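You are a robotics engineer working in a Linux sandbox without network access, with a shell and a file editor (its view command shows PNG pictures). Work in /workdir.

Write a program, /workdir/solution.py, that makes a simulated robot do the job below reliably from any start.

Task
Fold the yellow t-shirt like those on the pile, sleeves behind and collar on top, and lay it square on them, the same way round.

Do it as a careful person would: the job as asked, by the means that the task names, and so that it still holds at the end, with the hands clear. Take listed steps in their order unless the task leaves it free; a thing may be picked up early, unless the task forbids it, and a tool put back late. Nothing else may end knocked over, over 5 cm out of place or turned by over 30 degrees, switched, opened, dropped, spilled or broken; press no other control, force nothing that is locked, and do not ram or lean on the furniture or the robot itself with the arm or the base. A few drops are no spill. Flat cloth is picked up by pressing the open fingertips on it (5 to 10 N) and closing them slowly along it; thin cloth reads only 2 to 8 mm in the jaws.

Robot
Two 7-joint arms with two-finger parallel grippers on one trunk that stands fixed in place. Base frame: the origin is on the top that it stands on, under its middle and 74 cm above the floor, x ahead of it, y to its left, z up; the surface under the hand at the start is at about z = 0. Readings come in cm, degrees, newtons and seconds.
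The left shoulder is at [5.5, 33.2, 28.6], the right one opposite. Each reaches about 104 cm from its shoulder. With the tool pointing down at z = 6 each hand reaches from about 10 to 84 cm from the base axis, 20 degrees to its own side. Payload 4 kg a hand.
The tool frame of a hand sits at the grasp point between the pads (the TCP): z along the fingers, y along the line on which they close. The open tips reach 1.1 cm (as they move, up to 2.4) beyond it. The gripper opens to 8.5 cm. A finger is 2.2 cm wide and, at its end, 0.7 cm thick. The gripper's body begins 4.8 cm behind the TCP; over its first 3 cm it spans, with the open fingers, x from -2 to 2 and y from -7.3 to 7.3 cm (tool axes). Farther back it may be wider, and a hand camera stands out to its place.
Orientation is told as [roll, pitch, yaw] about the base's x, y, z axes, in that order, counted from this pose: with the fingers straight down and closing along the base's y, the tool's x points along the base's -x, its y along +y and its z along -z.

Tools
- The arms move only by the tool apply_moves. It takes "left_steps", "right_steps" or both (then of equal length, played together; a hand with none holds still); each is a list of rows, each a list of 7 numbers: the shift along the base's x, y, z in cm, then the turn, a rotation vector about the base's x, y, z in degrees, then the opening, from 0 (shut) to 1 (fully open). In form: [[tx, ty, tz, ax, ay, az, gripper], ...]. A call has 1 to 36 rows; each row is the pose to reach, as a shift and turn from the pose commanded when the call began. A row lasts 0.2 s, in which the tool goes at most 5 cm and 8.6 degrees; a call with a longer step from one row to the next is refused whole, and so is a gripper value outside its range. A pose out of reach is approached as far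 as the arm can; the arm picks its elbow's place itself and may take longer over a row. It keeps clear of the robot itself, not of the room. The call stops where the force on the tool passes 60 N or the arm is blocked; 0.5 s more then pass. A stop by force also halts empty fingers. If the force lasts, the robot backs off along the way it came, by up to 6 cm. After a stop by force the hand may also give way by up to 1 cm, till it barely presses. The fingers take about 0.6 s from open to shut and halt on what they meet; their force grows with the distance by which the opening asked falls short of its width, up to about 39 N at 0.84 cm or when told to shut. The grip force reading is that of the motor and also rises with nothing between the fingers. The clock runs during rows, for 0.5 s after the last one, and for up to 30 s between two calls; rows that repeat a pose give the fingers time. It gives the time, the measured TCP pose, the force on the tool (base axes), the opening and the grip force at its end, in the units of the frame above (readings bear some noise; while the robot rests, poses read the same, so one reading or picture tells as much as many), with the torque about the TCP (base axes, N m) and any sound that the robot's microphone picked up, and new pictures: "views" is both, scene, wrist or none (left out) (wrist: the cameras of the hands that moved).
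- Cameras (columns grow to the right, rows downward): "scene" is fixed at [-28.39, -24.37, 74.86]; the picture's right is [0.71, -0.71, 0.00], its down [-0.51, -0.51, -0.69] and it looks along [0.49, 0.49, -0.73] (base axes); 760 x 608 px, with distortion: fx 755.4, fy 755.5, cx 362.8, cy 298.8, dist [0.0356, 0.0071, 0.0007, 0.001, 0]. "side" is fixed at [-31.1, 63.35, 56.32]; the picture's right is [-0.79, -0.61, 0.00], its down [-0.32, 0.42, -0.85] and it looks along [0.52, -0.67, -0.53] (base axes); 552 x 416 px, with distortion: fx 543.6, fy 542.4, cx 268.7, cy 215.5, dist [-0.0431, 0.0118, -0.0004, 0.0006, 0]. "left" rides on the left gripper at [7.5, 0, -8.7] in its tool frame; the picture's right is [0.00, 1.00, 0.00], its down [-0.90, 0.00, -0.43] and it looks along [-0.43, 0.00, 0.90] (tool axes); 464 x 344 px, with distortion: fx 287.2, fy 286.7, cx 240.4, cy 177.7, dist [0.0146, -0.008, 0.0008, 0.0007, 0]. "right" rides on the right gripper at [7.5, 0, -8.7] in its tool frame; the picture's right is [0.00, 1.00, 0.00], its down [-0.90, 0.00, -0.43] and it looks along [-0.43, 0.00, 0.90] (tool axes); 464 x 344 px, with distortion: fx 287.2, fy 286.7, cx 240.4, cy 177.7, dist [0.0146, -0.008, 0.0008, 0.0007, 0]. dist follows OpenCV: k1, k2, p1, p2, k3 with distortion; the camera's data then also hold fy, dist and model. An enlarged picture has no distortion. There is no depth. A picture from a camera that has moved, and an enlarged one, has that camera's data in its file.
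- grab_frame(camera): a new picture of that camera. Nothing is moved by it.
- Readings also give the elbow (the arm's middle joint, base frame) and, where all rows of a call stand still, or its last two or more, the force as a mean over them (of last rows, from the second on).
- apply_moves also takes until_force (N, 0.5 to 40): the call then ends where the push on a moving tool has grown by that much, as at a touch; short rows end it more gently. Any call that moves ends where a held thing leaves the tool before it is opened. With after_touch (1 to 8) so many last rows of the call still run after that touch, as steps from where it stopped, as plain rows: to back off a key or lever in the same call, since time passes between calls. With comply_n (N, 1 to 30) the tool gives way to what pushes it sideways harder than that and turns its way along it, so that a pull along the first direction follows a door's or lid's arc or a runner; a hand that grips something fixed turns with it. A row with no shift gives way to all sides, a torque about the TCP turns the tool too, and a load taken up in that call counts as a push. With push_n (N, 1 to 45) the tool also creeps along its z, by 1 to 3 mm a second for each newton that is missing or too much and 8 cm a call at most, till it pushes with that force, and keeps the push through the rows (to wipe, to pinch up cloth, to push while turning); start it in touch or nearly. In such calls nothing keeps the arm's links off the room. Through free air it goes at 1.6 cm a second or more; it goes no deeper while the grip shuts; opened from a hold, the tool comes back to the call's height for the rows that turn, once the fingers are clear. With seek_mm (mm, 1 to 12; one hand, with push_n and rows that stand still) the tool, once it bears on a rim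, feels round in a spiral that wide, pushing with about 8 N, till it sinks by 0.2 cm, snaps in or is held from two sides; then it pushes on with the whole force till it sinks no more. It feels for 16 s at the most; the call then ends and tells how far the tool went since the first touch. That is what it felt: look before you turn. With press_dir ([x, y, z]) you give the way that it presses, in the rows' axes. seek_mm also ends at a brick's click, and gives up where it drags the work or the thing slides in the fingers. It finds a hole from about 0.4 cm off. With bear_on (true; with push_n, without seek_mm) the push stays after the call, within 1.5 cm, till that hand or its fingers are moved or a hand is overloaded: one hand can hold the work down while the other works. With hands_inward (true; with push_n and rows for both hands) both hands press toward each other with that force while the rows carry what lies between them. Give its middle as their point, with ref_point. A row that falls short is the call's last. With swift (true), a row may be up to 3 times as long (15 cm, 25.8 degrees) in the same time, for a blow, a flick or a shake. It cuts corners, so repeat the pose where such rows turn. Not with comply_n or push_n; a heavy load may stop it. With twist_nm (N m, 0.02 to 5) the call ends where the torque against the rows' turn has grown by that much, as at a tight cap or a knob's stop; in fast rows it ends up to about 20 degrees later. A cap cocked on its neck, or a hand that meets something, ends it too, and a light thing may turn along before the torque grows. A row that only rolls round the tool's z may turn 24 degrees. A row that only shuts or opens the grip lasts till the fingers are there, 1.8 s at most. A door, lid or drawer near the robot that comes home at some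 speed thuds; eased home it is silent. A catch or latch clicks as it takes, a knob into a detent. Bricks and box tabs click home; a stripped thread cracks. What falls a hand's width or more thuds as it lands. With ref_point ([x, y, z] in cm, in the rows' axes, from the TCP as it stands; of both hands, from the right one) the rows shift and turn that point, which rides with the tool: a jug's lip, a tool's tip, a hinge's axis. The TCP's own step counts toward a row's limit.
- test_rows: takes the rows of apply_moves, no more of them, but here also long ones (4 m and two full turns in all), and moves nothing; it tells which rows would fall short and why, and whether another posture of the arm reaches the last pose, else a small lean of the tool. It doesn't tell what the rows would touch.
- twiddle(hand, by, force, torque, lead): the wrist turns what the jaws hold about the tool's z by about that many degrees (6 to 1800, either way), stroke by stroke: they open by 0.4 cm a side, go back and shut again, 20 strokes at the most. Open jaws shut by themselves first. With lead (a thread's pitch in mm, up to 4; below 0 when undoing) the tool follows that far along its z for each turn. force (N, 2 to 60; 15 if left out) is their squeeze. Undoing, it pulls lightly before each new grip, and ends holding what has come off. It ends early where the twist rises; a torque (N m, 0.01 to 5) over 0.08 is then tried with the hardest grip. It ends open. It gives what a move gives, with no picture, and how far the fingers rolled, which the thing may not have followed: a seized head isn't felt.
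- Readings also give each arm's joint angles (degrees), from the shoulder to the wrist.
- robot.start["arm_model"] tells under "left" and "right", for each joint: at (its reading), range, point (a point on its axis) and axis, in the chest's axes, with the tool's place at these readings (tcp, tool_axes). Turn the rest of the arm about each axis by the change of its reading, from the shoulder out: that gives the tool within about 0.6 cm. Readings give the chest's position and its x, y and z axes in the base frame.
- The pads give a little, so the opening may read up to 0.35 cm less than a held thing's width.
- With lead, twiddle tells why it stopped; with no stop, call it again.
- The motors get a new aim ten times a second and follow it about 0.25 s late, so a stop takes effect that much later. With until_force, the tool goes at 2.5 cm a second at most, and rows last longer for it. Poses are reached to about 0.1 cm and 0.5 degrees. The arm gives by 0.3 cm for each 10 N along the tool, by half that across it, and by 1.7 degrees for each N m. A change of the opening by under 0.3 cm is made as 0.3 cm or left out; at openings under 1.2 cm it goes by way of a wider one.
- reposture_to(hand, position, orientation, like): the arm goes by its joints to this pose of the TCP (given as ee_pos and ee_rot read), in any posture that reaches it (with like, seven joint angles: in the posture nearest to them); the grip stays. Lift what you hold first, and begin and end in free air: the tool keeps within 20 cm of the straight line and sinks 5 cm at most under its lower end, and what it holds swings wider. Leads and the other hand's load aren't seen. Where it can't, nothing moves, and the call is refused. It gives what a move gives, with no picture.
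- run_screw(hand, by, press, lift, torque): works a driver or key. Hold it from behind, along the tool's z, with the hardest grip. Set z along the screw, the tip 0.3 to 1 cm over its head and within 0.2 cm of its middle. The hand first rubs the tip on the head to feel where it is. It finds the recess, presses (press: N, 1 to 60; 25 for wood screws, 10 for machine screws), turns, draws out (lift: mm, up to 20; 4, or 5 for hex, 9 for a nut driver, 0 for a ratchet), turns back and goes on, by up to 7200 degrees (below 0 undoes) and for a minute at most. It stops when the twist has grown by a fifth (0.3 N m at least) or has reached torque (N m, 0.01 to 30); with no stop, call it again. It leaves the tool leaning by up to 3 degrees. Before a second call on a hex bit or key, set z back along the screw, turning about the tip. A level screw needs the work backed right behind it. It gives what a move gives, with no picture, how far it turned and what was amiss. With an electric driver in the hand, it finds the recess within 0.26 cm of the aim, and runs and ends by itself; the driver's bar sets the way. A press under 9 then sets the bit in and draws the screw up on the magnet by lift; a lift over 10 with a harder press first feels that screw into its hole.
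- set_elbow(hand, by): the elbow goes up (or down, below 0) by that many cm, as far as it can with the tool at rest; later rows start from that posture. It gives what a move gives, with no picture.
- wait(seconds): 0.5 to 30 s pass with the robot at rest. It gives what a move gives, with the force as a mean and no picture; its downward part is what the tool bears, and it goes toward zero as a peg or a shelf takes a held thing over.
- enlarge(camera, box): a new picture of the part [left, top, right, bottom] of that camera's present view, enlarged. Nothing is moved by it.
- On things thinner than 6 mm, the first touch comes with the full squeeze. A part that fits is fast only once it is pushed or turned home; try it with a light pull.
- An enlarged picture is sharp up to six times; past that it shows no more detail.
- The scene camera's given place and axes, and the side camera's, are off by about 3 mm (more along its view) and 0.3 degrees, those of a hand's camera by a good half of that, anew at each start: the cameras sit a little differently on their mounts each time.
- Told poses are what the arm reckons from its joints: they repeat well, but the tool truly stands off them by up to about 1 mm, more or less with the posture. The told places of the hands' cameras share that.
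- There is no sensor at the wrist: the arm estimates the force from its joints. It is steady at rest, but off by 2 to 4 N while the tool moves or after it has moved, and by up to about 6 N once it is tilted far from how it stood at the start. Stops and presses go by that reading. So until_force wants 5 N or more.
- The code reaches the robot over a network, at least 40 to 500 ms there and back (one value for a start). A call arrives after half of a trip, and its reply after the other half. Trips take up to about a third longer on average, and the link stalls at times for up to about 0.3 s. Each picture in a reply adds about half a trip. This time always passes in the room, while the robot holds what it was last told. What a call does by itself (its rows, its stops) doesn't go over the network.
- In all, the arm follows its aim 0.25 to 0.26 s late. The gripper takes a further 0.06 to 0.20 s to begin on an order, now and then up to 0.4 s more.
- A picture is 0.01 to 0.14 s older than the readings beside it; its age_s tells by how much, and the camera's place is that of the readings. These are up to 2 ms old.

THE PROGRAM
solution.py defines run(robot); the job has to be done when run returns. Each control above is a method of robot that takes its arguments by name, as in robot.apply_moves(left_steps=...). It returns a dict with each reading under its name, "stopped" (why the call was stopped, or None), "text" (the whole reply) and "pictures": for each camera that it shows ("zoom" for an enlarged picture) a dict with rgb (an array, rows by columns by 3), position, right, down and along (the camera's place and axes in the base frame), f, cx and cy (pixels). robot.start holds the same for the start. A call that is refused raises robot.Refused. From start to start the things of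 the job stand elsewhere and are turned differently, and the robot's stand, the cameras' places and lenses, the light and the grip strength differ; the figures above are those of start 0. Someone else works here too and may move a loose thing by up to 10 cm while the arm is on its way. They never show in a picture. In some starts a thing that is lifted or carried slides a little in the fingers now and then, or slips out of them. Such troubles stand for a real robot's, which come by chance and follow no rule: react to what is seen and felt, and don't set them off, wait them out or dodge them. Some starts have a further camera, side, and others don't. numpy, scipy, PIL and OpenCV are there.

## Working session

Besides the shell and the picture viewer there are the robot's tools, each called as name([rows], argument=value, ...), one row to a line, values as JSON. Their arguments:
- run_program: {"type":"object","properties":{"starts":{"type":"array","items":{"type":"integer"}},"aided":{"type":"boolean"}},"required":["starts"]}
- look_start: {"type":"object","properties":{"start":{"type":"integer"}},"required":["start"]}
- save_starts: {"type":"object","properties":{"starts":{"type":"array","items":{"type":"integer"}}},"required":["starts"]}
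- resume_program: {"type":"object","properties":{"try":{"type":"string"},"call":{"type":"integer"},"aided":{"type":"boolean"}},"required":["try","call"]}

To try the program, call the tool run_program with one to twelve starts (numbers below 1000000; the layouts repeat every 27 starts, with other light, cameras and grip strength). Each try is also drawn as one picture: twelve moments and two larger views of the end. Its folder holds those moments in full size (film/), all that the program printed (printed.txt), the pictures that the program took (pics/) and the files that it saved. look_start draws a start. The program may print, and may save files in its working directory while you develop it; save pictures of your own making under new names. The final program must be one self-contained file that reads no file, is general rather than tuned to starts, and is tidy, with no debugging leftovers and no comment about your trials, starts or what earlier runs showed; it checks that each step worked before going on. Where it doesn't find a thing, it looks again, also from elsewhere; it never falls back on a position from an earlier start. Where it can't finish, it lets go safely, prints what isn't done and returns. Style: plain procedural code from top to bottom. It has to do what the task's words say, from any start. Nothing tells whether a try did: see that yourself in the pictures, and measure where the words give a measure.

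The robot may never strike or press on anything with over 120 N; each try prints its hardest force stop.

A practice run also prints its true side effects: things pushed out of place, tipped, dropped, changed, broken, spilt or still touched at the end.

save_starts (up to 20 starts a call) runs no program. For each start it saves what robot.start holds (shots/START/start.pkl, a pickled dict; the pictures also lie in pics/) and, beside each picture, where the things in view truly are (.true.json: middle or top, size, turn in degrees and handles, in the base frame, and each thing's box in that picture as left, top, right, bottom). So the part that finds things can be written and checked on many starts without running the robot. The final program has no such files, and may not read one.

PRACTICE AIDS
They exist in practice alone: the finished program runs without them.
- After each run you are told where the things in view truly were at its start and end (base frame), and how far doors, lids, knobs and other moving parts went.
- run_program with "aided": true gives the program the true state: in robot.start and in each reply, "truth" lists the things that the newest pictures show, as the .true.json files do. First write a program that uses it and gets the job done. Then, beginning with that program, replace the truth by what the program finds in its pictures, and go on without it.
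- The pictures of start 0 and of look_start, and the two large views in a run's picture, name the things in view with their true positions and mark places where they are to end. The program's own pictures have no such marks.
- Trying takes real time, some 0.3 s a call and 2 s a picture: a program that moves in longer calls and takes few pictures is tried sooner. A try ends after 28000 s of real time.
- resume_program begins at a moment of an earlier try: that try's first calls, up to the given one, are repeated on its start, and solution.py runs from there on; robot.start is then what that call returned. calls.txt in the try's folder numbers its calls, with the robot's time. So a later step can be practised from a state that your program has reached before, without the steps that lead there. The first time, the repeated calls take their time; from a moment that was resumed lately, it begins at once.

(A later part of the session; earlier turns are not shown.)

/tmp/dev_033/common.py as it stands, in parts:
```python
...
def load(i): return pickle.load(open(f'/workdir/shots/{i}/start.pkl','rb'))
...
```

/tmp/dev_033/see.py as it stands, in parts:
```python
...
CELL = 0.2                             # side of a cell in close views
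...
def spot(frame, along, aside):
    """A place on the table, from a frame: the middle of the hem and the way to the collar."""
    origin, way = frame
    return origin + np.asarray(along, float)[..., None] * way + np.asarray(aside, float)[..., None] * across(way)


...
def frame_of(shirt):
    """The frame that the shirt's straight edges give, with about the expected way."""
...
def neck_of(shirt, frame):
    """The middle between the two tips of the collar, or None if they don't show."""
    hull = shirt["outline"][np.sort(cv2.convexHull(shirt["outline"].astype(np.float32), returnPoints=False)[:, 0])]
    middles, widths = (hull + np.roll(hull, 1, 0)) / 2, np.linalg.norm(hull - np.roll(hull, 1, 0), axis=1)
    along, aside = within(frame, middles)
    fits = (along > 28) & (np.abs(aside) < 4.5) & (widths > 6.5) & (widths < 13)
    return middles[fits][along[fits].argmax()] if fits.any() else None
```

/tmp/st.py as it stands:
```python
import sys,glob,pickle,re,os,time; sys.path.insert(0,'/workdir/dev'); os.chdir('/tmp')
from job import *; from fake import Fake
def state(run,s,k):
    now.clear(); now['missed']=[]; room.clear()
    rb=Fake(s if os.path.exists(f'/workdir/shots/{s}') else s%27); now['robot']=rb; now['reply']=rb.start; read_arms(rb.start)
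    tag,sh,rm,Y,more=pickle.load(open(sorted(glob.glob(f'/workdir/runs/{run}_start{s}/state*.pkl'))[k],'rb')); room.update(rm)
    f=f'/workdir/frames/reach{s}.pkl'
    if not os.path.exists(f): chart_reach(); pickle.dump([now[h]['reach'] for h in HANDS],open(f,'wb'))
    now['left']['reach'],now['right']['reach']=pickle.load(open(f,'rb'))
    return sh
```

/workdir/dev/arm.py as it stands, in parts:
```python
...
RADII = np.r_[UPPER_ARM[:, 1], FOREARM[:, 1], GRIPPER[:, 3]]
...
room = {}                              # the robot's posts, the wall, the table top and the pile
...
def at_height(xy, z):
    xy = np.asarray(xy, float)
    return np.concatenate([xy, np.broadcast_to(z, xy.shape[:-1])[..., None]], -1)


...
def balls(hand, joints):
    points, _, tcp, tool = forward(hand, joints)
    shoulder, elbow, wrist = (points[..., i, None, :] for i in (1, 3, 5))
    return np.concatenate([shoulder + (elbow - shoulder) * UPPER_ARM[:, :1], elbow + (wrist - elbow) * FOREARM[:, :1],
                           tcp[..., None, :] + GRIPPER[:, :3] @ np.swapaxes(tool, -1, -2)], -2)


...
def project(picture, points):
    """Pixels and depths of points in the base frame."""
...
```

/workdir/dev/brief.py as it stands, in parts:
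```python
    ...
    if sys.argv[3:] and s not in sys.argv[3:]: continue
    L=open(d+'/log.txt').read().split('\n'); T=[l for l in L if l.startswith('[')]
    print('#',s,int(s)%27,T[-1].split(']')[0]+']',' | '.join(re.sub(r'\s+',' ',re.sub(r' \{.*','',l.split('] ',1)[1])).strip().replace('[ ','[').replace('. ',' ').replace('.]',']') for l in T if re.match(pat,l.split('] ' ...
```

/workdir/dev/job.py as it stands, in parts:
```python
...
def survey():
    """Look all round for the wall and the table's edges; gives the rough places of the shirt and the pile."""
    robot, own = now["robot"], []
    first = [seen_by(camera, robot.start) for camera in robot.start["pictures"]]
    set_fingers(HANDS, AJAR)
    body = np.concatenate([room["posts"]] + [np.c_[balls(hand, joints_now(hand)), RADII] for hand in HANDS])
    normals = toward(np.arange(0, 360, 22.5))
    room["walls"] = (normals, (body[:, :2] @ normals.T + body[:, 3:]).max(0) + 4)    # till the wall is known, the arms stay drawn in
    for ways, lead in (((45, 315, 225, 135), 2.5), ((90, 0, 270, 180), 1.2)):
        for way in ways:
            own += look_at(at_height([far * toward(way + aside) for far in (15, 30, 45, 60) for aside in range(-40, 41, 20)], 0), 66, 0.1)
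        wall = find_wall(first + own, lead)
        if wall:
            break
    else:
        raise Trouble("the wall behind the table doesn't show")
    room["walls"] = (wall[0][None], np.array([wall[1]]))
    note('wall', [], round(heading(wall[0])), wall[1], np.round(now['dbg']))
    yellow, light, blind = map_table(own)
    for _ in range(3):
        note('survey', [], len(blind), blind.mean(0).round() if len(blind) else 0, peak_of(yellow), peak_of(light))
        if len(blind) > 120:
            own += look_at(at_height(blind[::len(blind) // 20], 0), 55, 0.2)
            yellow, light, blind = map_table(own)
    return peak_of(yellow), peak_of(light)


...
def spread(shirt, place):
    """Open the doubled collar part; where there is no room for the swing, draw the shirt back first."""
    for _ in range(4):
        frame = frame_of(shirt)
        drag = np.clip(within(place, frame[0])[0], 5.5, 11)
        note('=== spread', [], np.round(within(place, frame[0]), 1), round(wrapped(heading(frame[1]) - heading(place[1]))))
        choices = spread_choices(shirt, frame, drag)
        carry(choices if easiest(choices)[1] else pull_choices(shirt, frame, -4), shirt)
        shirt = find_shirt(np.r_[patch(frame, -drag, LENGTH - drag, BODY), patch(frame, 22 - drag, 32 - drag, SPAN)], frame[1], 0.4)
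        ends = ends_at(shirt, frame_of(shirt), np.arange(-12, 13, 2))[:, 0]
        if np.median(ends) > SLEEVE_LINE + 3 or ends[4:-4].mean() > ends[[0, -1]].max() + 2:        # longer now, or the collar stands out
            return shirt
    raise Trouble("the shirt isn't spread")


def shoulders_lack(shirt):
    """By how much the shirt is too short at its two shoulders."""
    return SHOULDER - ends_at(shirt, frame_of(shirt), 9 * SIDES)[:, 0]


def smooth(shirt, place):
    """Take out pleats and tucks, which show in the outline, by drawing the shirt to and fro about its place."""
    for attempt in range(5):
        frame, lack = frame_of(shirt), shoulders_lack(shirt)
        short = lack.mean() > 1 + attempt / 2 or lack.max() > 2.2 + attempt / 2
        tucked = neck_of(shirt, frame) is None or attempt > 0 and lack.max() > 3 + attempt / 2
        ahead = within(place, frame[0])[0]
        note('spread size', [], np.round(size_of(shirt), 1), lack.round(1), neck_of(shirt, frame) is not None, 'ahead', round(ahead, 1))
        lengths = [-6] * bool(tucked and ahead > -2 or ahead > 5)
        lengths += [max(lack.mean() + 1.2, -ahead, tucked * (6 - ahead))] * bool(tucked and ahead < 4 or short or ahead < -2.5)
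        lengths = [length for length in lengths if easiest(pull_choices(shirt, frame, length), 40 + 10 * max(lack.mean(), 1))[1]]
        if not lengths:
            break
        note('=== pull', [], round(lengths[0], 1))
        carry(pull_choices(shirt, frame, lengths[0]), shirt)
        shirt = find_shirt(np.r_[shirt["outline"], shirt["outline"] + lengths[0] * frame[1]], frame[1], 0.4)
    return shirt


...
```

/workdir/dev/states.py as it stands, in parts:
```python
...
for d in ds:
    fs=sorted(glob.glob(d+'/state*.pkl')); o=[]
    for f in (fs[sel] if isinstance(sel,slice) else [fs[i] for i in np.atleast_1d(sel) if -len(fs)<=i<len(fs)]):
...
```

View /workdir/dev/v.png

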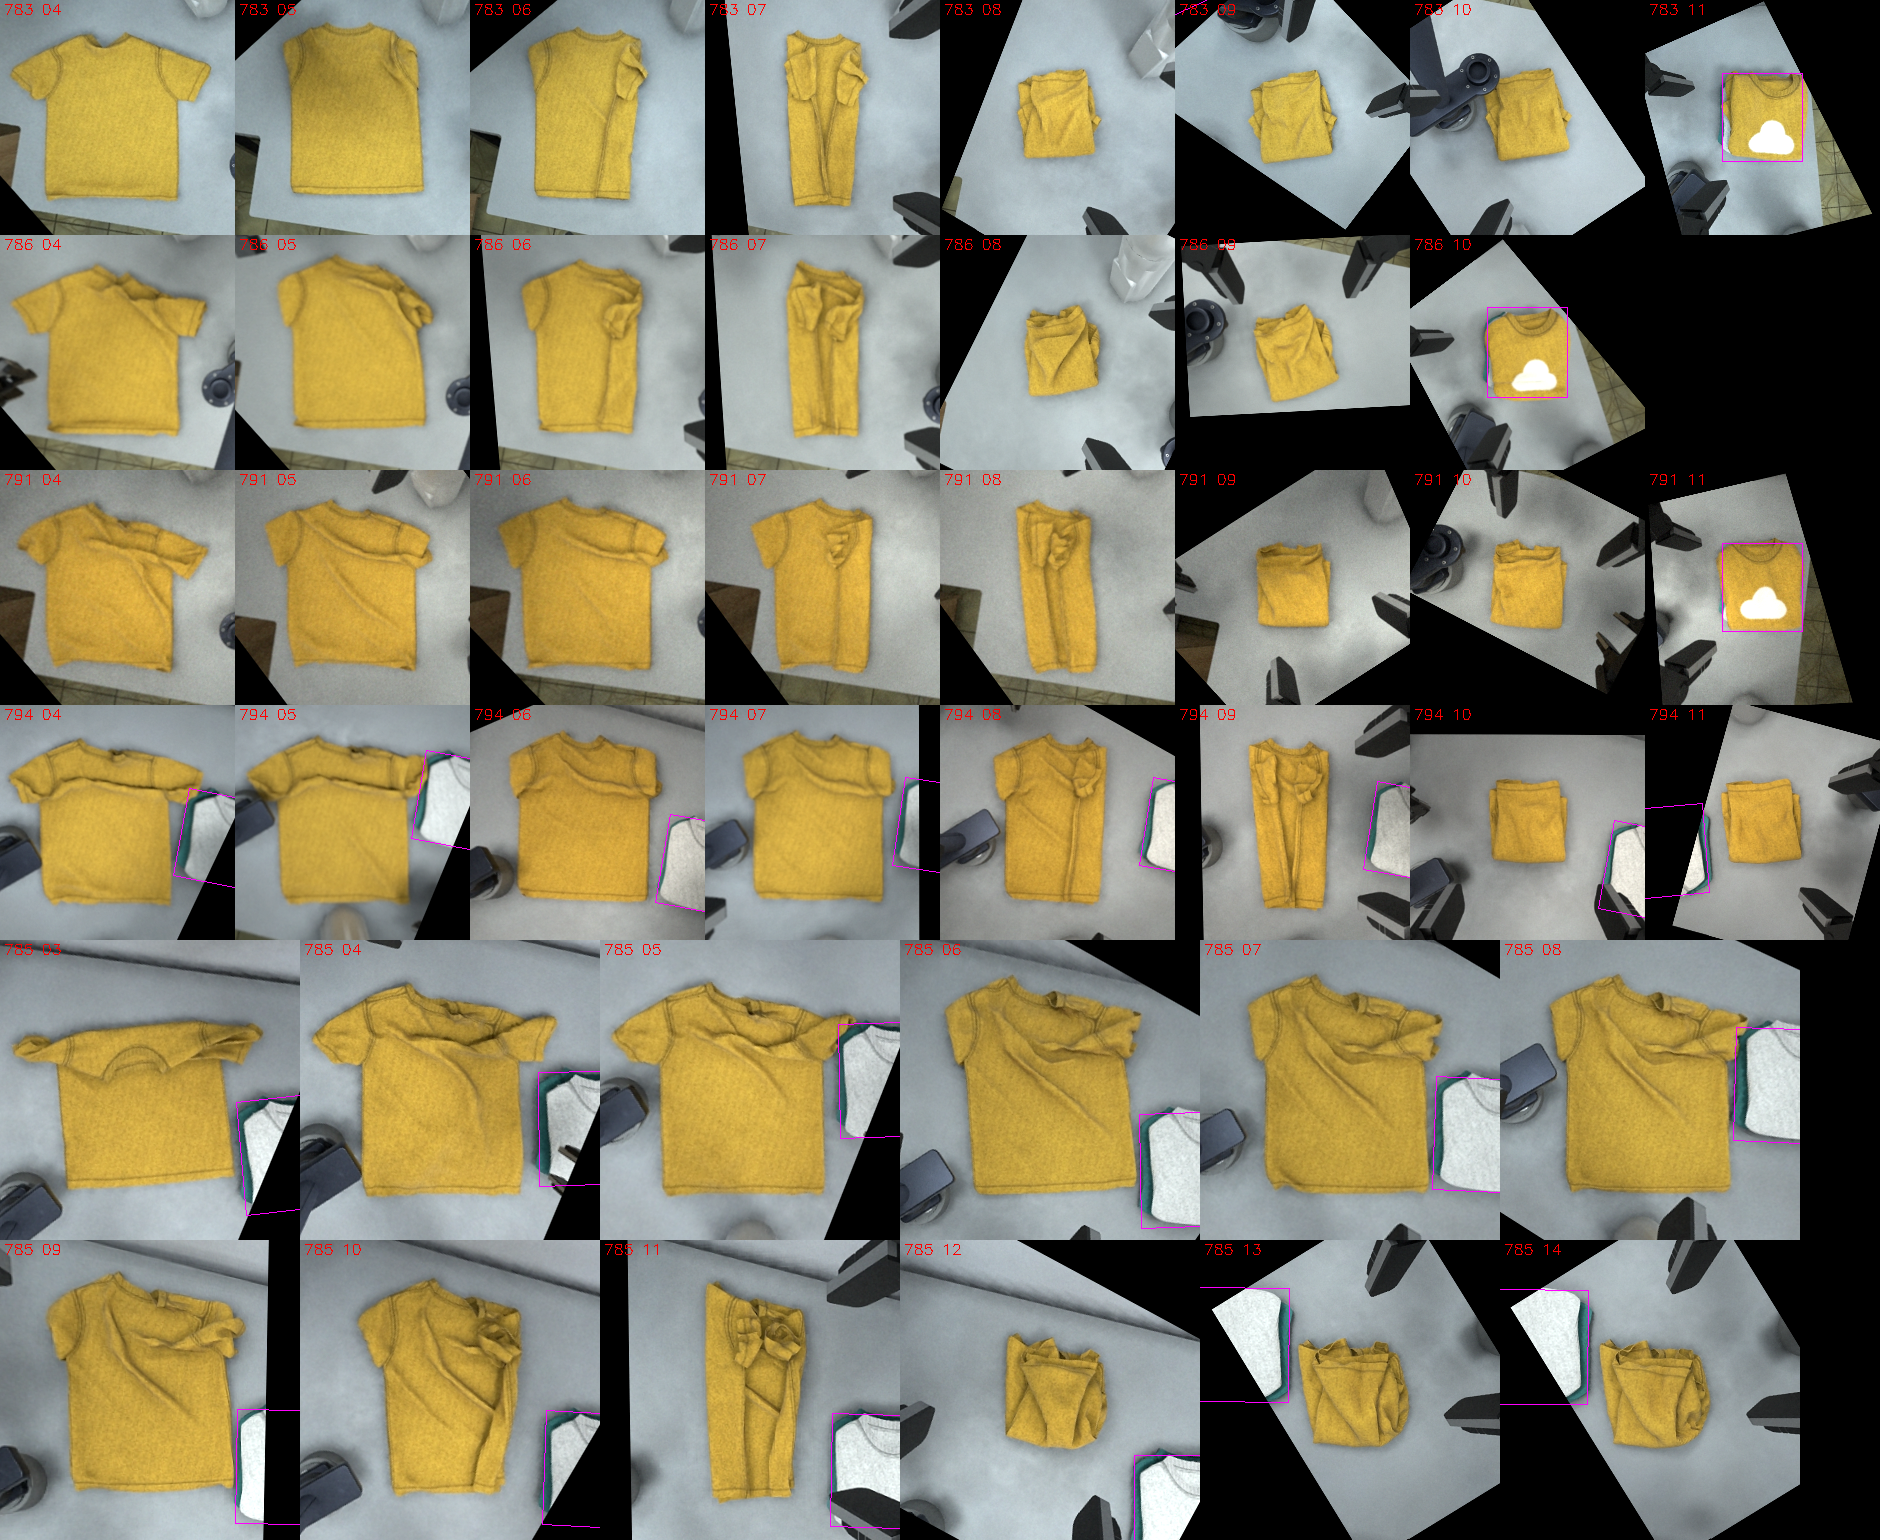

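```bash
cd /workdir; cat > /tmp/t21.py <<'E'
import sys,glob,pickle,re; sys.path.insert(0,'/workdir/dev')
from job import *
items=[]
for run in sys.argv[1:]:
  for d in sorted(glob.glob(f'/workdir/runs/{run}_start*')):
    s=int(d[-3:]); fs=sorted(glob.glob(d+'/state*.pkl')); S=[pickle.load(open(f,'rb')) for f in fs[:7]]
    if s%27 in (12,22): continue
    k=[i for i,x in enumerate(S) if len(x[1]['area'])*CELL**2>600]
    if len(k)<2: continue
    a,b=S[k[0]],S[k[0]+1]; room.update(a[2]); ims=[]
    lack=shoulders_lack(b[1]); neck=neck_of(b[1],frame_of(b[1])) is not None
    for (tag,sh,rm,Y,more),(lo,hi) in ((a,(14,32)),(b,(16,41))):
        fr=frame_of(sh); px=6.2
        al=np.arange(hi,lo,-1/px); asd=np.arange(25,-25,-1/px); pl=spot(fr,al[:,None]+0*asd,asd+0*al[:,None])
        uv=project(sh['pictures'][0],at_height(pl,0.5))[0].astype(np.float32); v=cv2.remap(sh['pictures'][0]['rgb'],uv,None,cv2.INTER_LINEAR).astype(float)
        ims.append(np.clip(v*(215/max(1,np.percentile(v.max(2),95))),0,255).astype(np.uint8))
    v=np.vstack(ims); cv2.putText(v,f'{s} L{s%27} {lack.round(1)} {neck}',(3,14),0,0.5,(255,0,0),1)
    items.append((lack.max()+2*(not neck),v,s))
items.sort(key=lambda x:x[0]); print([(x[2],round(x[0],1)) for x in items]); vs=[x[1] for x in items]
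for name,part in (('v',vs[-24:]),('v2',vs[:24])):
    while len(part)%6: part.append(0*part[0])
    cv2.imwrite(f'/workdir/dev/{name}.png',np.vstack([np.hstack(part[k:k+6]) for k in range(0,len(part),6)])[...,::-1])
E
export OMP_NUM_THREADS=1; python /tmp/t21.py 030 031 032 033 035
```

```text
[(789, np.float64(0.0)), (712, np.float64(0.1)), (760, np.float64(0.4)), (788, np.float64(0.6)), (727, np.float64(0.6)), (748, np.float64(0.6)), (703, np.float64(0.7)), (678, np.float64(0.7)), (701, np.float64(0.7)), (758, np.float64(0.7)), (702, np.float64(0.8)), (735, np.float64(0.8)), (707, np.float64(0.9)), (738, np.float64(0.9)), (793, np.float64(1.0)), (784, np.float64(1.0)), (772, np.float64(1.1)), (733, np.float64(1.1)), (792, np.float64(1.1)), (677, np.float64(1.1)), (692, np.float64(1.1)), (745, np.float64(1.1)), (770, np.float64(1.2)), (695, np.float64(1.2)), (742, np.float64(1.2)), (790, np.float64(1.3)), (756, np.float64(1.4)), (717, np.float64(1.4)), (757, np.float64(1.6)), (777, np.float64(1.7)), (693, np.float64(1.7)), (721, np.float64(1.7)), (696, np.float64(1.8)), (783, np.float64(1.8)), (682, np.float64(1.8)), (681, np.float64(1.9)), (732, np.float64(1.9)), (780, np.float64(2.1)), (759, np.float64(2.2)), (710, np.float64(2.3)), (725, np.float64(2.4)), (764, np.float64(2.5)), (743, np.float64(2.8)), (740, np.float64(2.9)), (786, np.float64(3.4)), (718, np.float64(3.6)), (753, np.float64(3.6)), (684, np.float64(4.0)), (794, np.float64(4.9)), (785, np.float64(5.6)), (791, np.float64(7.0))]
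```

View /workdir/dev/v.png

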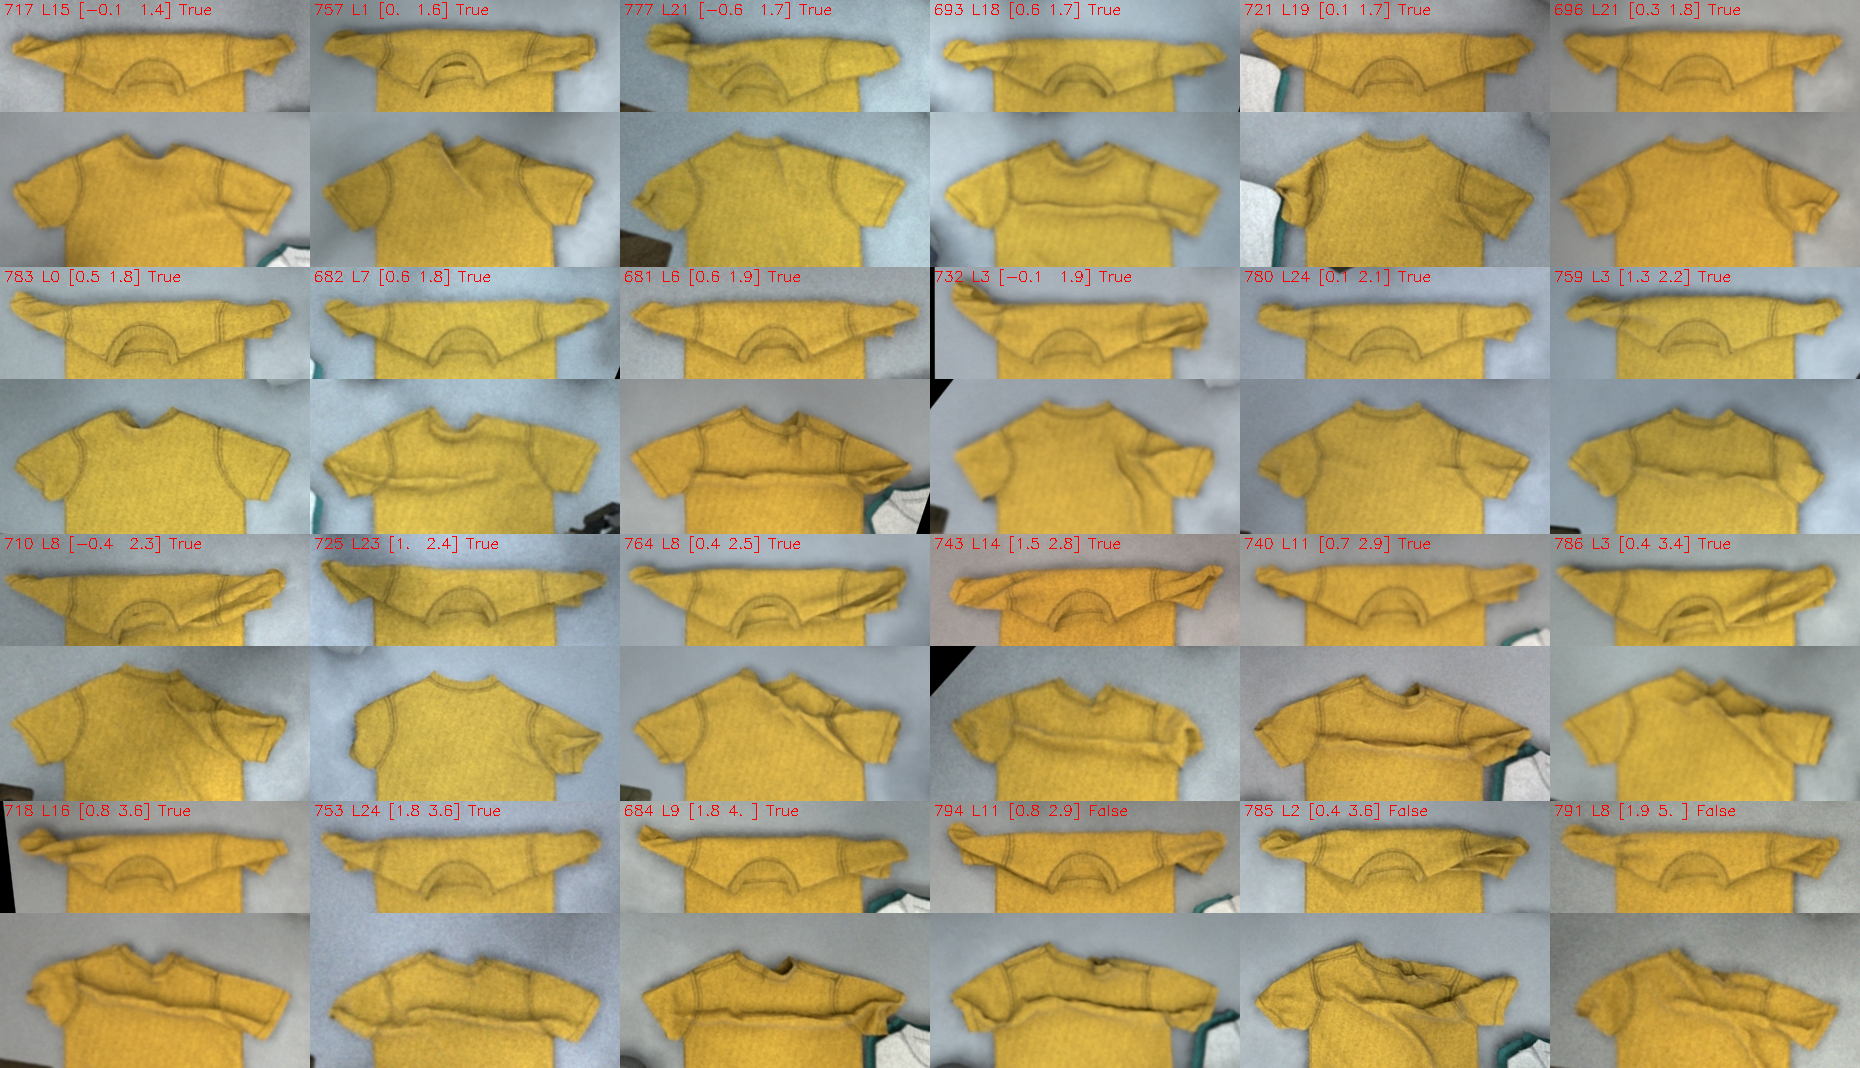

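View /workdir/dev/v2.png

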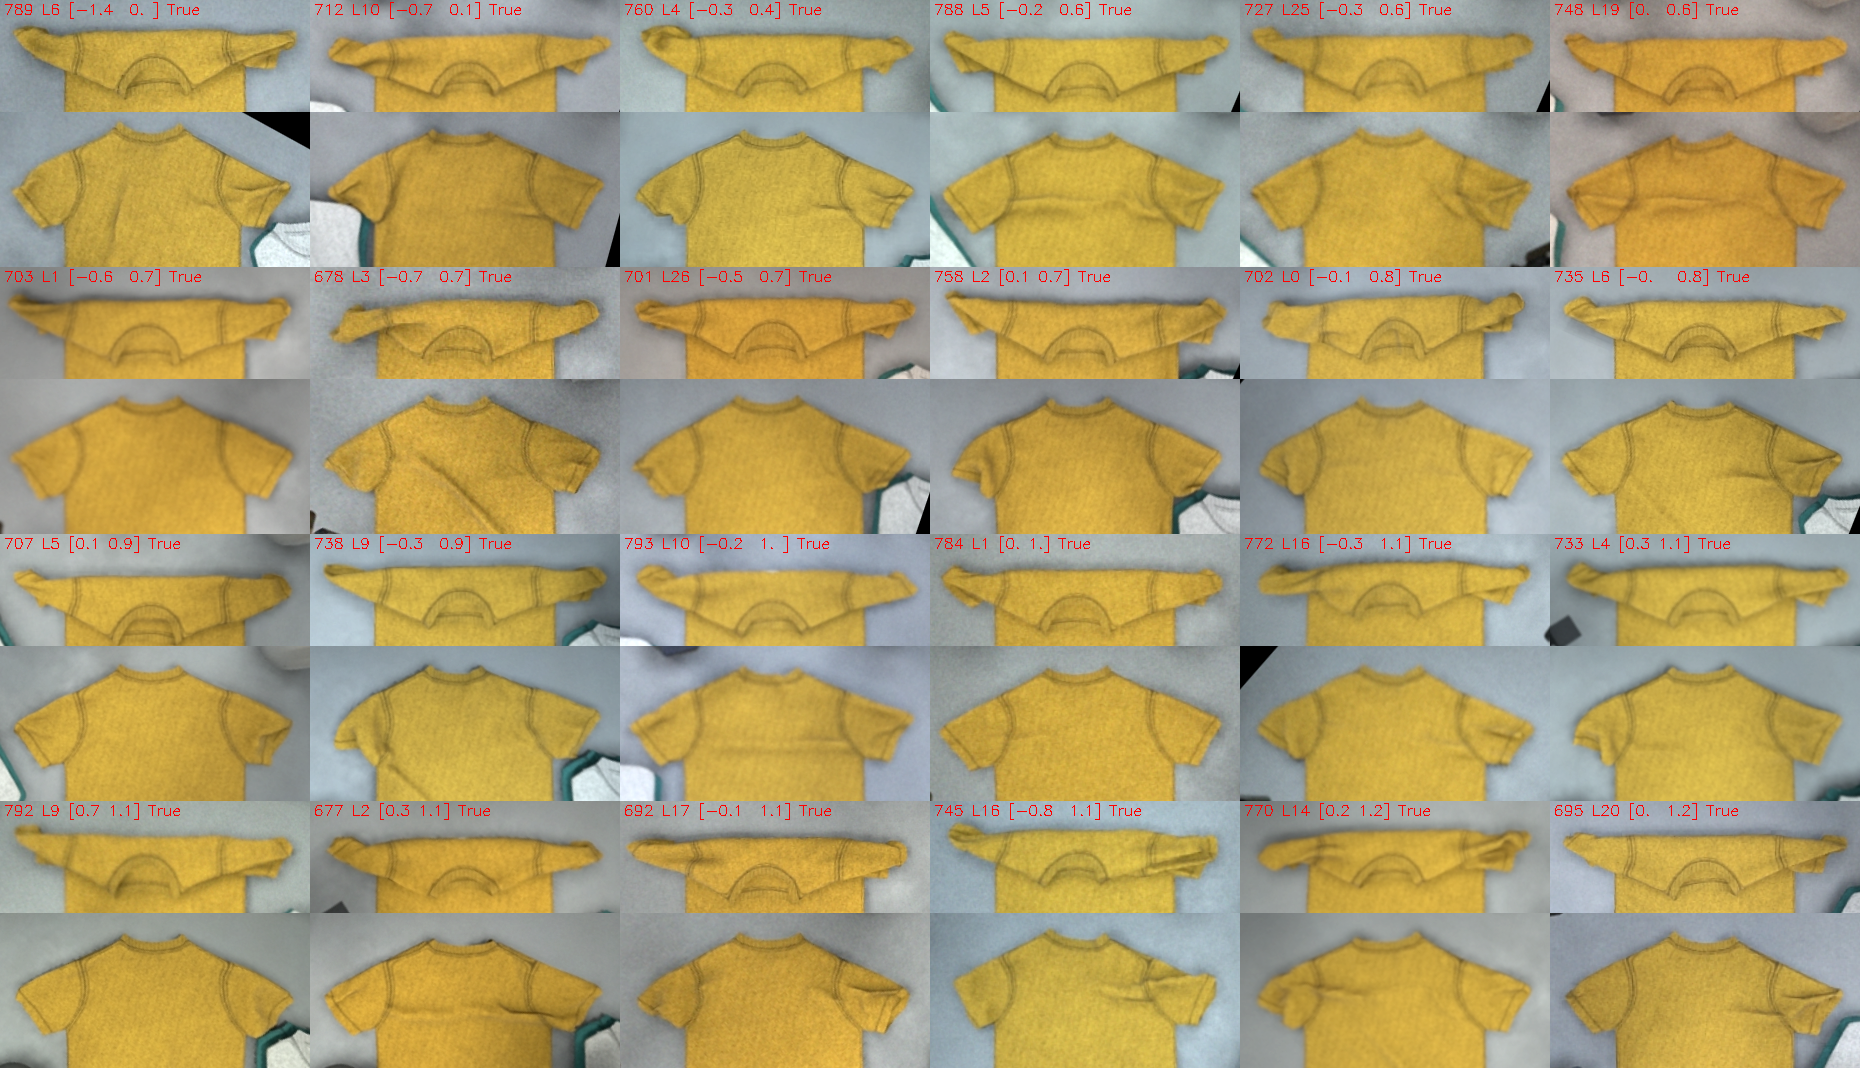

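```bash
cd /workdir; cat > /tmp/t22.py <<'E'
import sys,glob,pickle,re,ast; sys.path.insert(0,'/workdir/dev')
from job import *
tw={710,764,786,785,791,732,757,745,770}; pl={693,682,681,759,743,740,718,753,684,794}
rows=[]
for run in sys.argv[1:]:
  for d in sorted(glob.glob(f'/workdir/runs/{run}_start*')):
    s=int(d[-3:]); L=open(d+'/log.txt').read()
    if '=== spread' not in L or s%27 in (12,22): continue
    def part(tag):
        t=L[L.index(tag):]; t=t[:t.index('carried')]
        c,p=re.findall(r'\] plan ([\d.]+) (\{.*\})',t)[-1]; p=ast.literal_eval(p)
        mv=re.findall(r'(left|right) (\[[^]]*\]) (\[[^]]*\]) F (\[[^]]*\]) open ([\d.]+)',t[t.rindex('moved?'):])
        return float(c),p,mv
    c,p,mv=part('=== lay'); hs=list(p)
    way=float(re.search(r'place \[[^]]*\] (-?\d+)',L).group(1))
    m={h:[x for x in mv if x[0]==h] for h in hs}
    desc=' | '.join(f"{h[0]} sk {(p[h][2]+90)%180-90:4d} lean {np.degrees(np.arccos(-p[h][1][2])):3.0f} Fz {ast.literal_eval(m[h][0][3])[2]:4.1f} op {m[h][1][4]:4} yaw {(ast.literal_eval(m[h][0][2])[2]-way+90)%180-90:4.0f}" for h in hs)
    c2,p2,mv2=part('=== spread'); m2={h:[x for x in mv2 if x[0]==h] for h in p2}
    d2=' '.join(f"{m2[h][1][4]:4}" for h in p2); sp=np.linalg.norm(np.subtract(*[p2[h][0][:2] for h in p2]))
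    rows.append(('TW' if s in tw else 'PL' if s in pl else 'ok',s%27,f"{s} c{c:5.1f} {desc} || spread c{c2:5.1f} span {sp:4.1f} op {d2}"))
for r in sorted(rows): print(r[0],f'L{r[1]:<2}',r[2])
E
export OMP_NUM_THREADS=1; python /tmp/t22.py 030 031 032 033 035
```

```text
PL L3  759 c  4.7 l sk    0 lean  11 Fz  5.7 op 0.35 yaw   64 | r sk    0 lean  11 Fz  5.4 op 0.19 yaw  -10 || spread c  8.9 span 24.3 op 0.19 0.24
PL L6  681 c  6.0 l sk    0 lean   0 Fz  5.2 op 0.4  yaw  -52 | r sk    0 lean   0 Fz  4.8 op 0.2  yaw   48 || spread c 24.4 span 19.4 op 0.24 0.24
PL L7  682 c  3.8 r sk    0 lean   0 Fz  6.2 op 0.31 yaw  -78 | l sk   30 lean   0 Fz  7.0 op 0.15 yaw   54 || spread c  8.0 span 25.1 op 0.25 0.25
PL L9  684 c 11.4 l sk   60 lean   0 Fz  7.8 op 0.23 yaw  -32 | r sk    0 lean   0 Fz  6.1 op 0.21 yaw   16 || spread c 20.5 span 19.5 op 0.23 0.36
PL L11 740 c 12.5 r sk    0 lean   0 Fz  2.9 op 0.41 yaw  -86 | l sk    0 lean   0 Fz  6.5 op 0.18 yaw   21 || spread c 21.7 span 19.9 op 0.22 0.33
PL L11 794 c 11.1 r sk    0 lean   0 Fz  5.6 op 0.32 yaw  -72 | l sk    0 lean   0 Fz  8.2 op 0.2  yaw   34 || spread c 20.9 span 19.8 op 0.29 0.24
PL L14 743 c  6.2 l sk    0 lean  11 Fz  9.2 op 0.36 yaw   55 | r sk   30 lean  20 Fz -1.1 op 0.19 yaw    5 || spread c 13.6 span 24.4 op 0.24 0.24
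PL L16 718 c  7.1 l sk    0 lean   0 Fz  7.7 op 0.45 yaw  -84 | r sk  -30 lean  20 Fz  5.2 op 0.2  yaw   -9 || spread c 12.5 span 24.4 op 0.33 0.2 
PL L18 693 c 23.4 l sk    0 lean   0 Fz  6.1 op 0.45 yaw  -42 | r sk  -30 lean   0 Fz 10.1 op 0.21 yaw   33 || spread c 22.1 span 20.0 op 0.35 0.24
PL L24 753 c  7.6 l sk    0 lean   0 Fz  6.5 op 0.24 yaw   63 | r sk   30 lean  11 Fz  4.5 op 0.19 yaw   18 || spread c  8.9 span 24.3 op 0.35 0.19
TW L1  757 c  6.9 l sk    0 lean   0 Fz 10.7 op 0.35 yaw   51 | r sk    0 lean  11 Fz  4.2 op 0.2  yaw  -25 || spread c 13.3 span 24.7 op 0.2  0.2 
TW L2  785 c 16.3 l sk    0 lean  11 Fz 11.2 op 0.53 yaw   74 | r sk    0 lean   0 Fz  8.0 op 0.15 yaw    0 || spread c 30.1 span 19.1 op 0.2  0.15
TW L3  732 c  7.0 l sk   30 lean   0 Fz  8.0 op 0.24 yaw   65 | r sk    0 lean   0 Fz  8.6 op 0.16 yaw  -44 || spread c 10.3 span 23.8 op 0.24 0.24
TW L3  786 c  6.5 l sk    0 lean   0 Fz  5.3 op 0.24 yaw   61 | r sk    0 lean   0 Fz  7.8 op 0.16 yaw  -15 || spread c 11.5 span 24.6 op 0.24 0.27
TW L8  710 c  6.8 l sk    0 lean  11 Fz  7.5 op 0.2  yaw   47 | r sk    0 lean  11 Fz  5.3 op 0.2  yaw  -27 || spread c  9.2 span 24.6 op 0.27 0.2 
TW L8  764 c  6.5 l sk    0 lean   0 Fz 12.2 op 0.36 yaw   42 | r sk    0 lean   0 Fz  6.8 op 0.2  yaw  -29 || spread c 13.7 span 24.7 op 0.24 0.29
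TW L8  791 c  6.9 l sk    0 lean  11 Fz  7.2 op 0.52 yaw   50 | r sk    0 lean  11 Fz  3.1 op 0.2  yaw  -28 || spread c 15.3 span 19.7 op 0.29 0.23
TW L14 770 c  6.6 l sk    0 lean  11 Fz  6.9 op 0.43 yaw   37 | r sk    0 lean  11 Fz  4.4 op 0.2  yaw  -43 || spread c 11.1 span 25.0 op 0.2  0.23
TW L16 745 c  6.5 l sk   30 lean   0 Fz  7.6 op 0.36 yaw   70 | r sk    0 lean   0 Fz  7.6 op 0.2  yaw  -39 || spread c 16.7 span 24.8 op 0.2  0.2 
ok L0  702 c  5.5 l sk    0 lean   0 Fz  7.2 op 0.39 yaw   69 | r sk    0 lean  11 Fz  4.5 op 0.16 yaw   -3 || spread c 12.6 span 25.2 op 0.28 0.32
ok L0  756 c  5.6 l sk    0 lean   0 Fz  9.8 op 0.28 yaw   67 | r sk    0 lean  20 Fz  2.7 op 0.2  yaw  -10 || spread c 18.8 span 24.8 op 0.16 0.2 
ok L0  783 c  4.8 l sk    0 lean   0 Fz  6.7 op 0.36 yaw   65 | r sk    0 lean  11 Fz  3.0 op 0.2  yaw   -9 || spread c 10.6 span 25.2 op 0.31 0.31
ok L1  703 c  6.3 l sk    0 lean   0 Fz  6.7 op 0.2  yaw   65 | r sk    0 lean   0 Fz  5.8 op 0.15 yaw   -9 || spread c 10.0 span 25.3 op 0.24 0.28
ok L1  784 c  7.7 l sk    0 lean   0 Fz  8.1 op 0.41 yaw   55 | r sk   30 lean  11 Fz  1.3 op 0.19 yaw    8 || spread c 12.7 span 24.7 op 0.27 0.27
ok L2  677 c 12.9 r sk    0 lean   0 Fz  6.3 op 0.49 yaw  -38 | l sk  -30 lean  11 Fz  9.6 op 0.24 yaw   36 || spread c 16.9 span 19.9 op 0.32 0.24
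ok L2  758 c  7.7 l sk  -30 lean  11 Fz  5.9 op 0.24 yaw   73 | r sk    0 lean   0 Fz  4.7 op 0.19 yaw   30 || spread c 19.7 span 18.5 op 0.24 0.35
ok L3  678 c  7.6 l sk  -30 lean  11 Fz  7.2 op 0.44 yaw    8 | r sk    0 lean  11 Fz  3.6 op 0.2  yaw  -36 || spread c 12.5 span 24.7 op 0.2  0.2 
ok L4  733 c  7.6 r sk    0 lean   0 Fz 12.2 op 0.36 yaw  -68 | l sk    0 lean   0 Fz  4.1 op 0.16 yaw   37 || spread c 17.0 span 18.7 op 0.36 0.24
ok L4  760 c  6.9 l sk   30 lean   0 Fz 10.1 op 0.23 yaw  -18 | r sk    0 lean   0 Fz  3.1 op 0.2  yaw   53 || spread c 18.0 span 19.4 op 0.23 0.2 
ok L5  707 c  4.3 r sk    0 lean   0 Fz  7.1 op 0.24 yaw   82 | l sk    0 lean  11 Fz  7.3 op 0.2  yaw    8 || spread c  7.0 span 24.4 op 0.24 0.24
ok L5  788 c  3.0 r sk    0 lean   0 Fz  2.9 op 0.32 yaw  -74 | l sk    0 lean  11 Fz  9.8 op 0.15 yaw   31 || spread c  7.3 span 25.1 op 0.28 0.24
ok L6  735 c  8.4 l sk    0 lean  11 Fz 12.5 op 0.52 yaw  -68 | r sk    0 lean   0 Fz  1.3 op 0.2  yaw   37 || spread c 24.4 span 19.6 op 0.2  0.24
ok L6  789 c  6.0 l sk    0 lean   0 Fz  5.4 op 0.42 yaw  -52 | r sk    0 lean  11 Fz  4.8 op 0.15 yaw   51 || spread c 34.7 span 19.1 op 0.23 0.3 
ok L7  790 c  4.1 r sk    0 lean   0 Fz  4.6 op 0.29 yaw  -59 | l sk    0 lean  11 Fz  7.3 op 0.2  yaw   44 || spread c  8.0 span 25.5 op 0.24 0.33
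ok L9  738 c  9.7 l sk   30 lean  11 Fz  9.5 op 0.21 yaw  -47 | r sk    0 lean   0 Fz  8.1 op 0.21 yaw   31 || spread c 15.4 span 19.8 op 0.21 0.21
ok L9  792 c 15.0 l sk    0 lean  11 Fz  6.4 op 0.25 yaw  -90 | r sk    0 lean   0 Fz  7.5 op 0.21 yaw   16 || spread c 17.0 span 19.3 op 0.21 0.36
ok L10 712 c  6.1 r sk    0 lean   0 Fz  5.0 op 0.51 yaw  -64 | l sk    0 lean  20 Fz  7.3 op 0.15 yaw   39 || spread c 10.5 span 25.0 op 0.15 0.21
ok L10 793 c  3.8 r sk    0 lean   0 Fz  6.7 op 0.34 yaw  -70 | l sk    0 lean  11 Fz  7.7 op 0.19 yaw   33 || spread c 11.8 span 24.8 op 0.23 0.19
ok L13 742 c  5.8 l sk    0 lean   0 Fz  8.3 op 0.34 yaw   80 | r sk    0 lean   0 Fz  7.0 op 0.19 yaw    0 || spread c 20.5 span 18.6 op 0.46 0.42
ok L15 717 c  9.5 l sk    0 lean  11 Fz  9.8 op 0.32 yaw   90 | r sk    0 lean   0 Fz  1.1 op 0.16 yaw   16 || spread c 16.0 span 23.9 op 0.26 0.29
ok L16 772 c  4.4 l sk    0 lean   0 Fz  5.4 op 0.35 yaw   69 | r sk    0 lean  11 Fz  4.4 op 0.19 yaw   -4 || spread c  8.8 span 24.7 op 0.19 0.26
ok L17 692 c  7.0 l sk    0 lean   0 Fz  6.1 op 0.64 yaw   37 | r sk    0 lean   0 Fz  6.4 op 0.2  yaw  -41 || spread c 15.8 span 19.8 op 0.2  0.25
ok L19 721 c  3.9 r sk    0 lean   0 Fz  5.4 op 0.4  yaw   82 | l sk    0 lean  11 Fz  0.4 op 0.2  yaw    8 || spread c  5.3 span 24.7 op 0.24 0.28
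ok L19 748 c  4.4 r sk    0 lean   0 Fz  2.8 op 0.4  yaw  -88 | l sk    0 lean  11 Fz  5.5 op 0.2  yaw   16 || spread c 18.6 span 24.8 op 0.23 0.23
ok L20 695 c  6.0 r sk    0 lean   0 Fz  7.5 op 0.28 yaw  -43 | l sk    0 lean   0 Fz  3.2 op 0.2  yaw   62 || spread c 19.2 span 19.4 op 0.16 0.32
ok L21 696 c  9.4 l sk  -30 lean  11 Fz  4.5 op 0.4  yaw   32 | r sk    0 lean  20 Fz  3.6 op 0.2  yaw  -15 || spread c 14.3 span 24.3 op 0.24 0.29
ok L21 777 c  3.6 l sk    0 lean   0 Fz  8.5 op 0.43 yaw   29 | r sk    0 lean   0 Fz  8.2 op 0.2  yaw  -49 || spread c 35.0 span 19.6 op 0.16 0.2 
ok L23 725 c 21.6 l sk  -60 lean  20 Fz  9.6 op 0.25 yaw   62 | r sk    0 lean   0 Fz  7.1 op 0.19 yaw   46 || spread c 16.4 span 25.7 op 0.37 0.4 
ok L24 780 c  7.6 l sk    0 lean  11 Fz 11.5 op 0.4  yaw   67 | r sk    0 lean  11 Fz  5.3 op 0.21 yaw   -9 || spread c  9.3 span 24.5 op 0.23 0.36
ok L25 727 c  2.9 r sk    0 lean   0 Fz  3.9 op 0.31 yaw  -79 | l sk    0 lean  11 Fz  7.0 op 0.2  yaw   27 || spread c  8.1 span 25.2 op 0.24 0.17
ok L26 701 c  8.4 l sk   30 lean   0 Fz 14.2 op 0.48 yaw  -59 | r sk    0 lean   0 Fz  6.0 op 0.21 yaw   19 || spread c 21.2 span 19.3 op 0.24 0.24
```

```bash
cd /workdir; for r in 030 031 032; do for d in runs/${r}_start*; do grep -q "=== pull" $d/log.txt && echo "${d##*start} $(grep -E 'spread size|=== pull|\] stack|RESULT' $d/log.txt | sed 's/^[^]]*] //; s/spread size//' | tr '\n' '|' | tr -s ' ' | cut -c1-420)"; done; done
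cat > /tmp/t23.py <<'E'
import sys; sys.path.insert(0,'/tmp')
from st import *
sh=state('033',760,0)
def show(l,r):
    a,b=balls('left',np.array(l,float)),balls('right',np.array(r,float))
    D=np.linalg.norm(a[:,None]-b,axis=-1)-RADII[:,None]-RADII; i,j=np.unravel_index(D.argmin(),D.shape); print(D.min().round(1),i,j,a[i].round(1),b[j].round(1))
show([80,10,-10,59,-21,98,55],[116,4,-6,138,1,38,-91])
show([83,9,-5,59,-22,98,56],[120,3,-1,138,0,38,-90])
show([92,19,-6,47,-18,98,47],[116,4,-6,138,1,38,-91])
for t in np.linspace(0,1,6): show((1-t)*np.array([79,10,-10,59,-20,98,56])+t*np.array([65,16,0,66,0,97,90]),[116,4,-6,138,1,38,-91])
E
export OMP_NUM_THREADS=1; python /tmp/t23.py; grep -c REFUSED runs/03[0-5]_start*/log.txt | grep -v ":0"; grep -h "hop.*STOP" runs/0[23]*_start*/log.txt | cut -c1-200
```

```text
681  [35.8 43.4] [0.6 1.9] True ahead 0.2 |=== pull 2.5 | [37.3 43.4] [-0.8 0.5] True ahead 3.4 |stack [17.8 14.8] |RESULT [-0.5 0.2 -1.6 -1.4] 0 [20.4 15.6] out 0.6 |RESULT [ 1.2 -0.8 -0.6 -1. ] 1 [20.9 16.8] out 1.9 |RESULT [ 0.8 -0.5 -0.1 -1.1] 3 [20.3 17.3] out 1.2 |
682  [35.7 42.8] [0.6 1.8] True ahead -0.2 |=== pull 2.4 | [37.3 42.5] [0.3 0.1] True ahead 3.4 |stack [18.7 15.8] |RESULT [-1.4 0.6 -1.6 0.7] -6 [18.4 17.2] out 0.4 |
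684  [34.2 40.8] [1.8 4. ] True ahead 0.0 |=== pull -6 | [34.9 36.1] [1.2 3.7] True ahead -7.9 |=== pull 13.9 | [37.1 41.1] [-0.5 1.1] True ahead 5.1 |=== pull -6 | [36.3 41.2] [0.2 2. ] True ahead -2.4 |stack [18.1 16.4] |RESULT [-0.3 -0.6 0.1 -1.2] 2 [19.3 17.5] out 0.4 |
693  [35.7 42.7] [0.6 1.7] True ahead -0.1 |=== pull 2.3 | [37. 43.] [-0.1 0.5] True ahead 3.1 |stack [18.4 15.6] |RESULT [-1.4 0.3 -1.4 -0.5] -2 [19.1 16.6] out 0.4 |
696  [36.5 42.5] [0.3 1.8] True ahead -0.6 |=== pull 2.2 | [36.9 42. ] [-0.2 1.4] True ahead 2.0 |stack [18.5 16.4] |RESULT [-0.1 0. -1.1 0.6] -5 [19.7 17.1] out 0.3 |
712  [37.4 42.4] [-0.7 0.1] True ahead -4.6 |=== pull 4.6 | [38.3 42.7] [-1.4 0.4] True ahead 1.8 |stack [18.9 18.5] |RESULT [-0.7 0.9 -0.2 0.6] -1 [20.6 19.2] out 0.9 |
718  [35.3 40.9] [0.8 3.6] True ahead -0.5 |=== pull 6.5 | [36.3 41. ] [-0.3 2.3] True ahead 6.4 |=== pull -6 | [36.1 42.5] [-0. 2.5] True ahead -1.4 |stack [19. 19.2] |RESULT [-1.4 3. -0. 0.9] -4 [20.5 19.7] out 1.8 |RESULT [ 1.1 -3.4 1.9 -0.8] -2 [17.9 19.6] out 0.6 |RESULT [ 0.4 -1.6 0.5 1.1] -4 [14.5 20.2] out 2.1 |
725  [36. 38.9] [1. 2.4] True ahead -1.1 |=== pull 2.9 | [37.9 39.4] [-0.7 0.3] True ahead 1.6 |stack [18. 15.6] |RESULT [-1. 0. 0.2 -0.9] 2 [19.2 17.2] out 0.4 |
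740  [35.6 43. ] [0.7 2.9] True ahead 0.3 |=== pull -6 | [36.4 38.1] [-0.2 1.9] True ahead -8.6 |=== pull 8.6 | [36.6 42.2] [0.2 2. ] True ahead 1.3 |stack [19. 18.4] |RESULT [-0.2 1. -0.2 -0.2] 0 [21.2 18.4] out 0.3 |
743  [35.1 39.1] [1.5 2.8] True ahead 0.9 |=== pull 5.1 | [37. 39.2] [-0.5 0.8] True ahead 5.6 |=== pull -6 | [36.1 40.3] [0.3 1.2] True ahead -2.0 |stack [18.1 17. ] |RESULT [ 0.7 -0.9 0.4 -0.2] -5 [19.3 18.6] out 0.5 |
753  [34.1 42.1] [1.8 3.6] True ahead -1.3 |=== pull 7.3 | [34.6 41.8] [1.5 2.6] True ahead 6.8 |=== pull -6 | [35.2 43. ] [0.9 2.1] True ahead -1.2 |stack [18.6 16.8] |RESULT [ 0.1 2.5 0. -0.9] -2 [22.4 17. ] out 0.6 |RESULT [ 2.4 -1.5 -1.6 1.5] 4 [21.2 17.1] out 0.7 |RESULT [ 1. 0.4 1.6 -1.2] -1 [21.8 18.3] out 0.9 |
1.7 16 8 [-3.9 -9.4 54.4] [ -5.7 -14.2  45.8]
2.0 16 8 [-3.4 -9.4 55.1] [ -5.4 -14.2  46.2]
-0.3 15 7 [ -5.7 -16.9  58.6] [ -3.1 -18.   51.8]
1.8 16 7 [-2.7 -9.7 54.2] [ -3.1 -18.   51.8]
2.6 16 7 [  2.8 -10.5  51.8] [ -3.1 -18.   51.8]
2.8 13 6 [  3.5 -12.6  59.1] [ -0.5 -21.9  57.7]
5.7 13 6 [  8.2 -12.2  56.4] [ -0.5 -21.9  57.7]
9.8 13 7 [ 12.8 -11.1  53.9] [ -3.1 -18.   51.8]
14.5 13 7 [17.3 -9.3 51.5] [ -3.1 -18.   51.8]
runs/030_start677/log.txt:4
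runs/030_start678/log.txt:4
runs/030_start684/log.txt:16
runs/030_start690/log.txt:4
runs/030_start692/log.txt:6
runs/030_start693/log.txt:1
runs/030_start695/log.txt:4
runs/030_start701/log.txt:4
runs/031_start702/log.txt:6
runs/031_start703/log.txt:12
runs/031_start710/log.txt:11
runs/031_start717/log.txt:14
runs/031_start724/log.txt:4
runs/031_start725/log.txt:8
runs/032_start732/log.txt:4
runs/032_start733/log.txt:6
runs/032_start735/log.txt:4
runs/032_start738/log.txt:6
runs/032_start742/log.txt:2
runs/032_start743/log.txt:20
runs/032_start745/log.txt:2
runs/032_start753/log.txt:1
runs/033_start756/log.txt:8
runs/033_start757/log.txt:8
runs/033_start758/log.txt:8
runs/033_start759/log.txt:6
runs/033_start760/log.txt:9
runs/033_start764/log.txt:4
runs/033_start768/log.txt:8
runs/033_start772/log.txt:4
runs/033_start777/log.txt:4
runs/033_start778/log.txt:10
runs/033_start780/log.txt:6
runs/035_start783/log.txt:4
runs/035_start785/log.txt:5
runs/035_start786/log.txt:6
runs/035_start787/log.txt:6
runs/035_start788/log.txt:8
runs/035_start789/log.txt:11
runs/035_start791/log.txt:4
runs/035_start792/log.txt:1
[54s t=56.8] hop left [65, 16, 0, 66, 0, 97, 90] ASTRAY 30 [ 79.  10. -10.  59. -20.  98.  56.] STOP stopped (left hand): the arm was blocked (arm near the other arm); the commanded pose is now the me
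```

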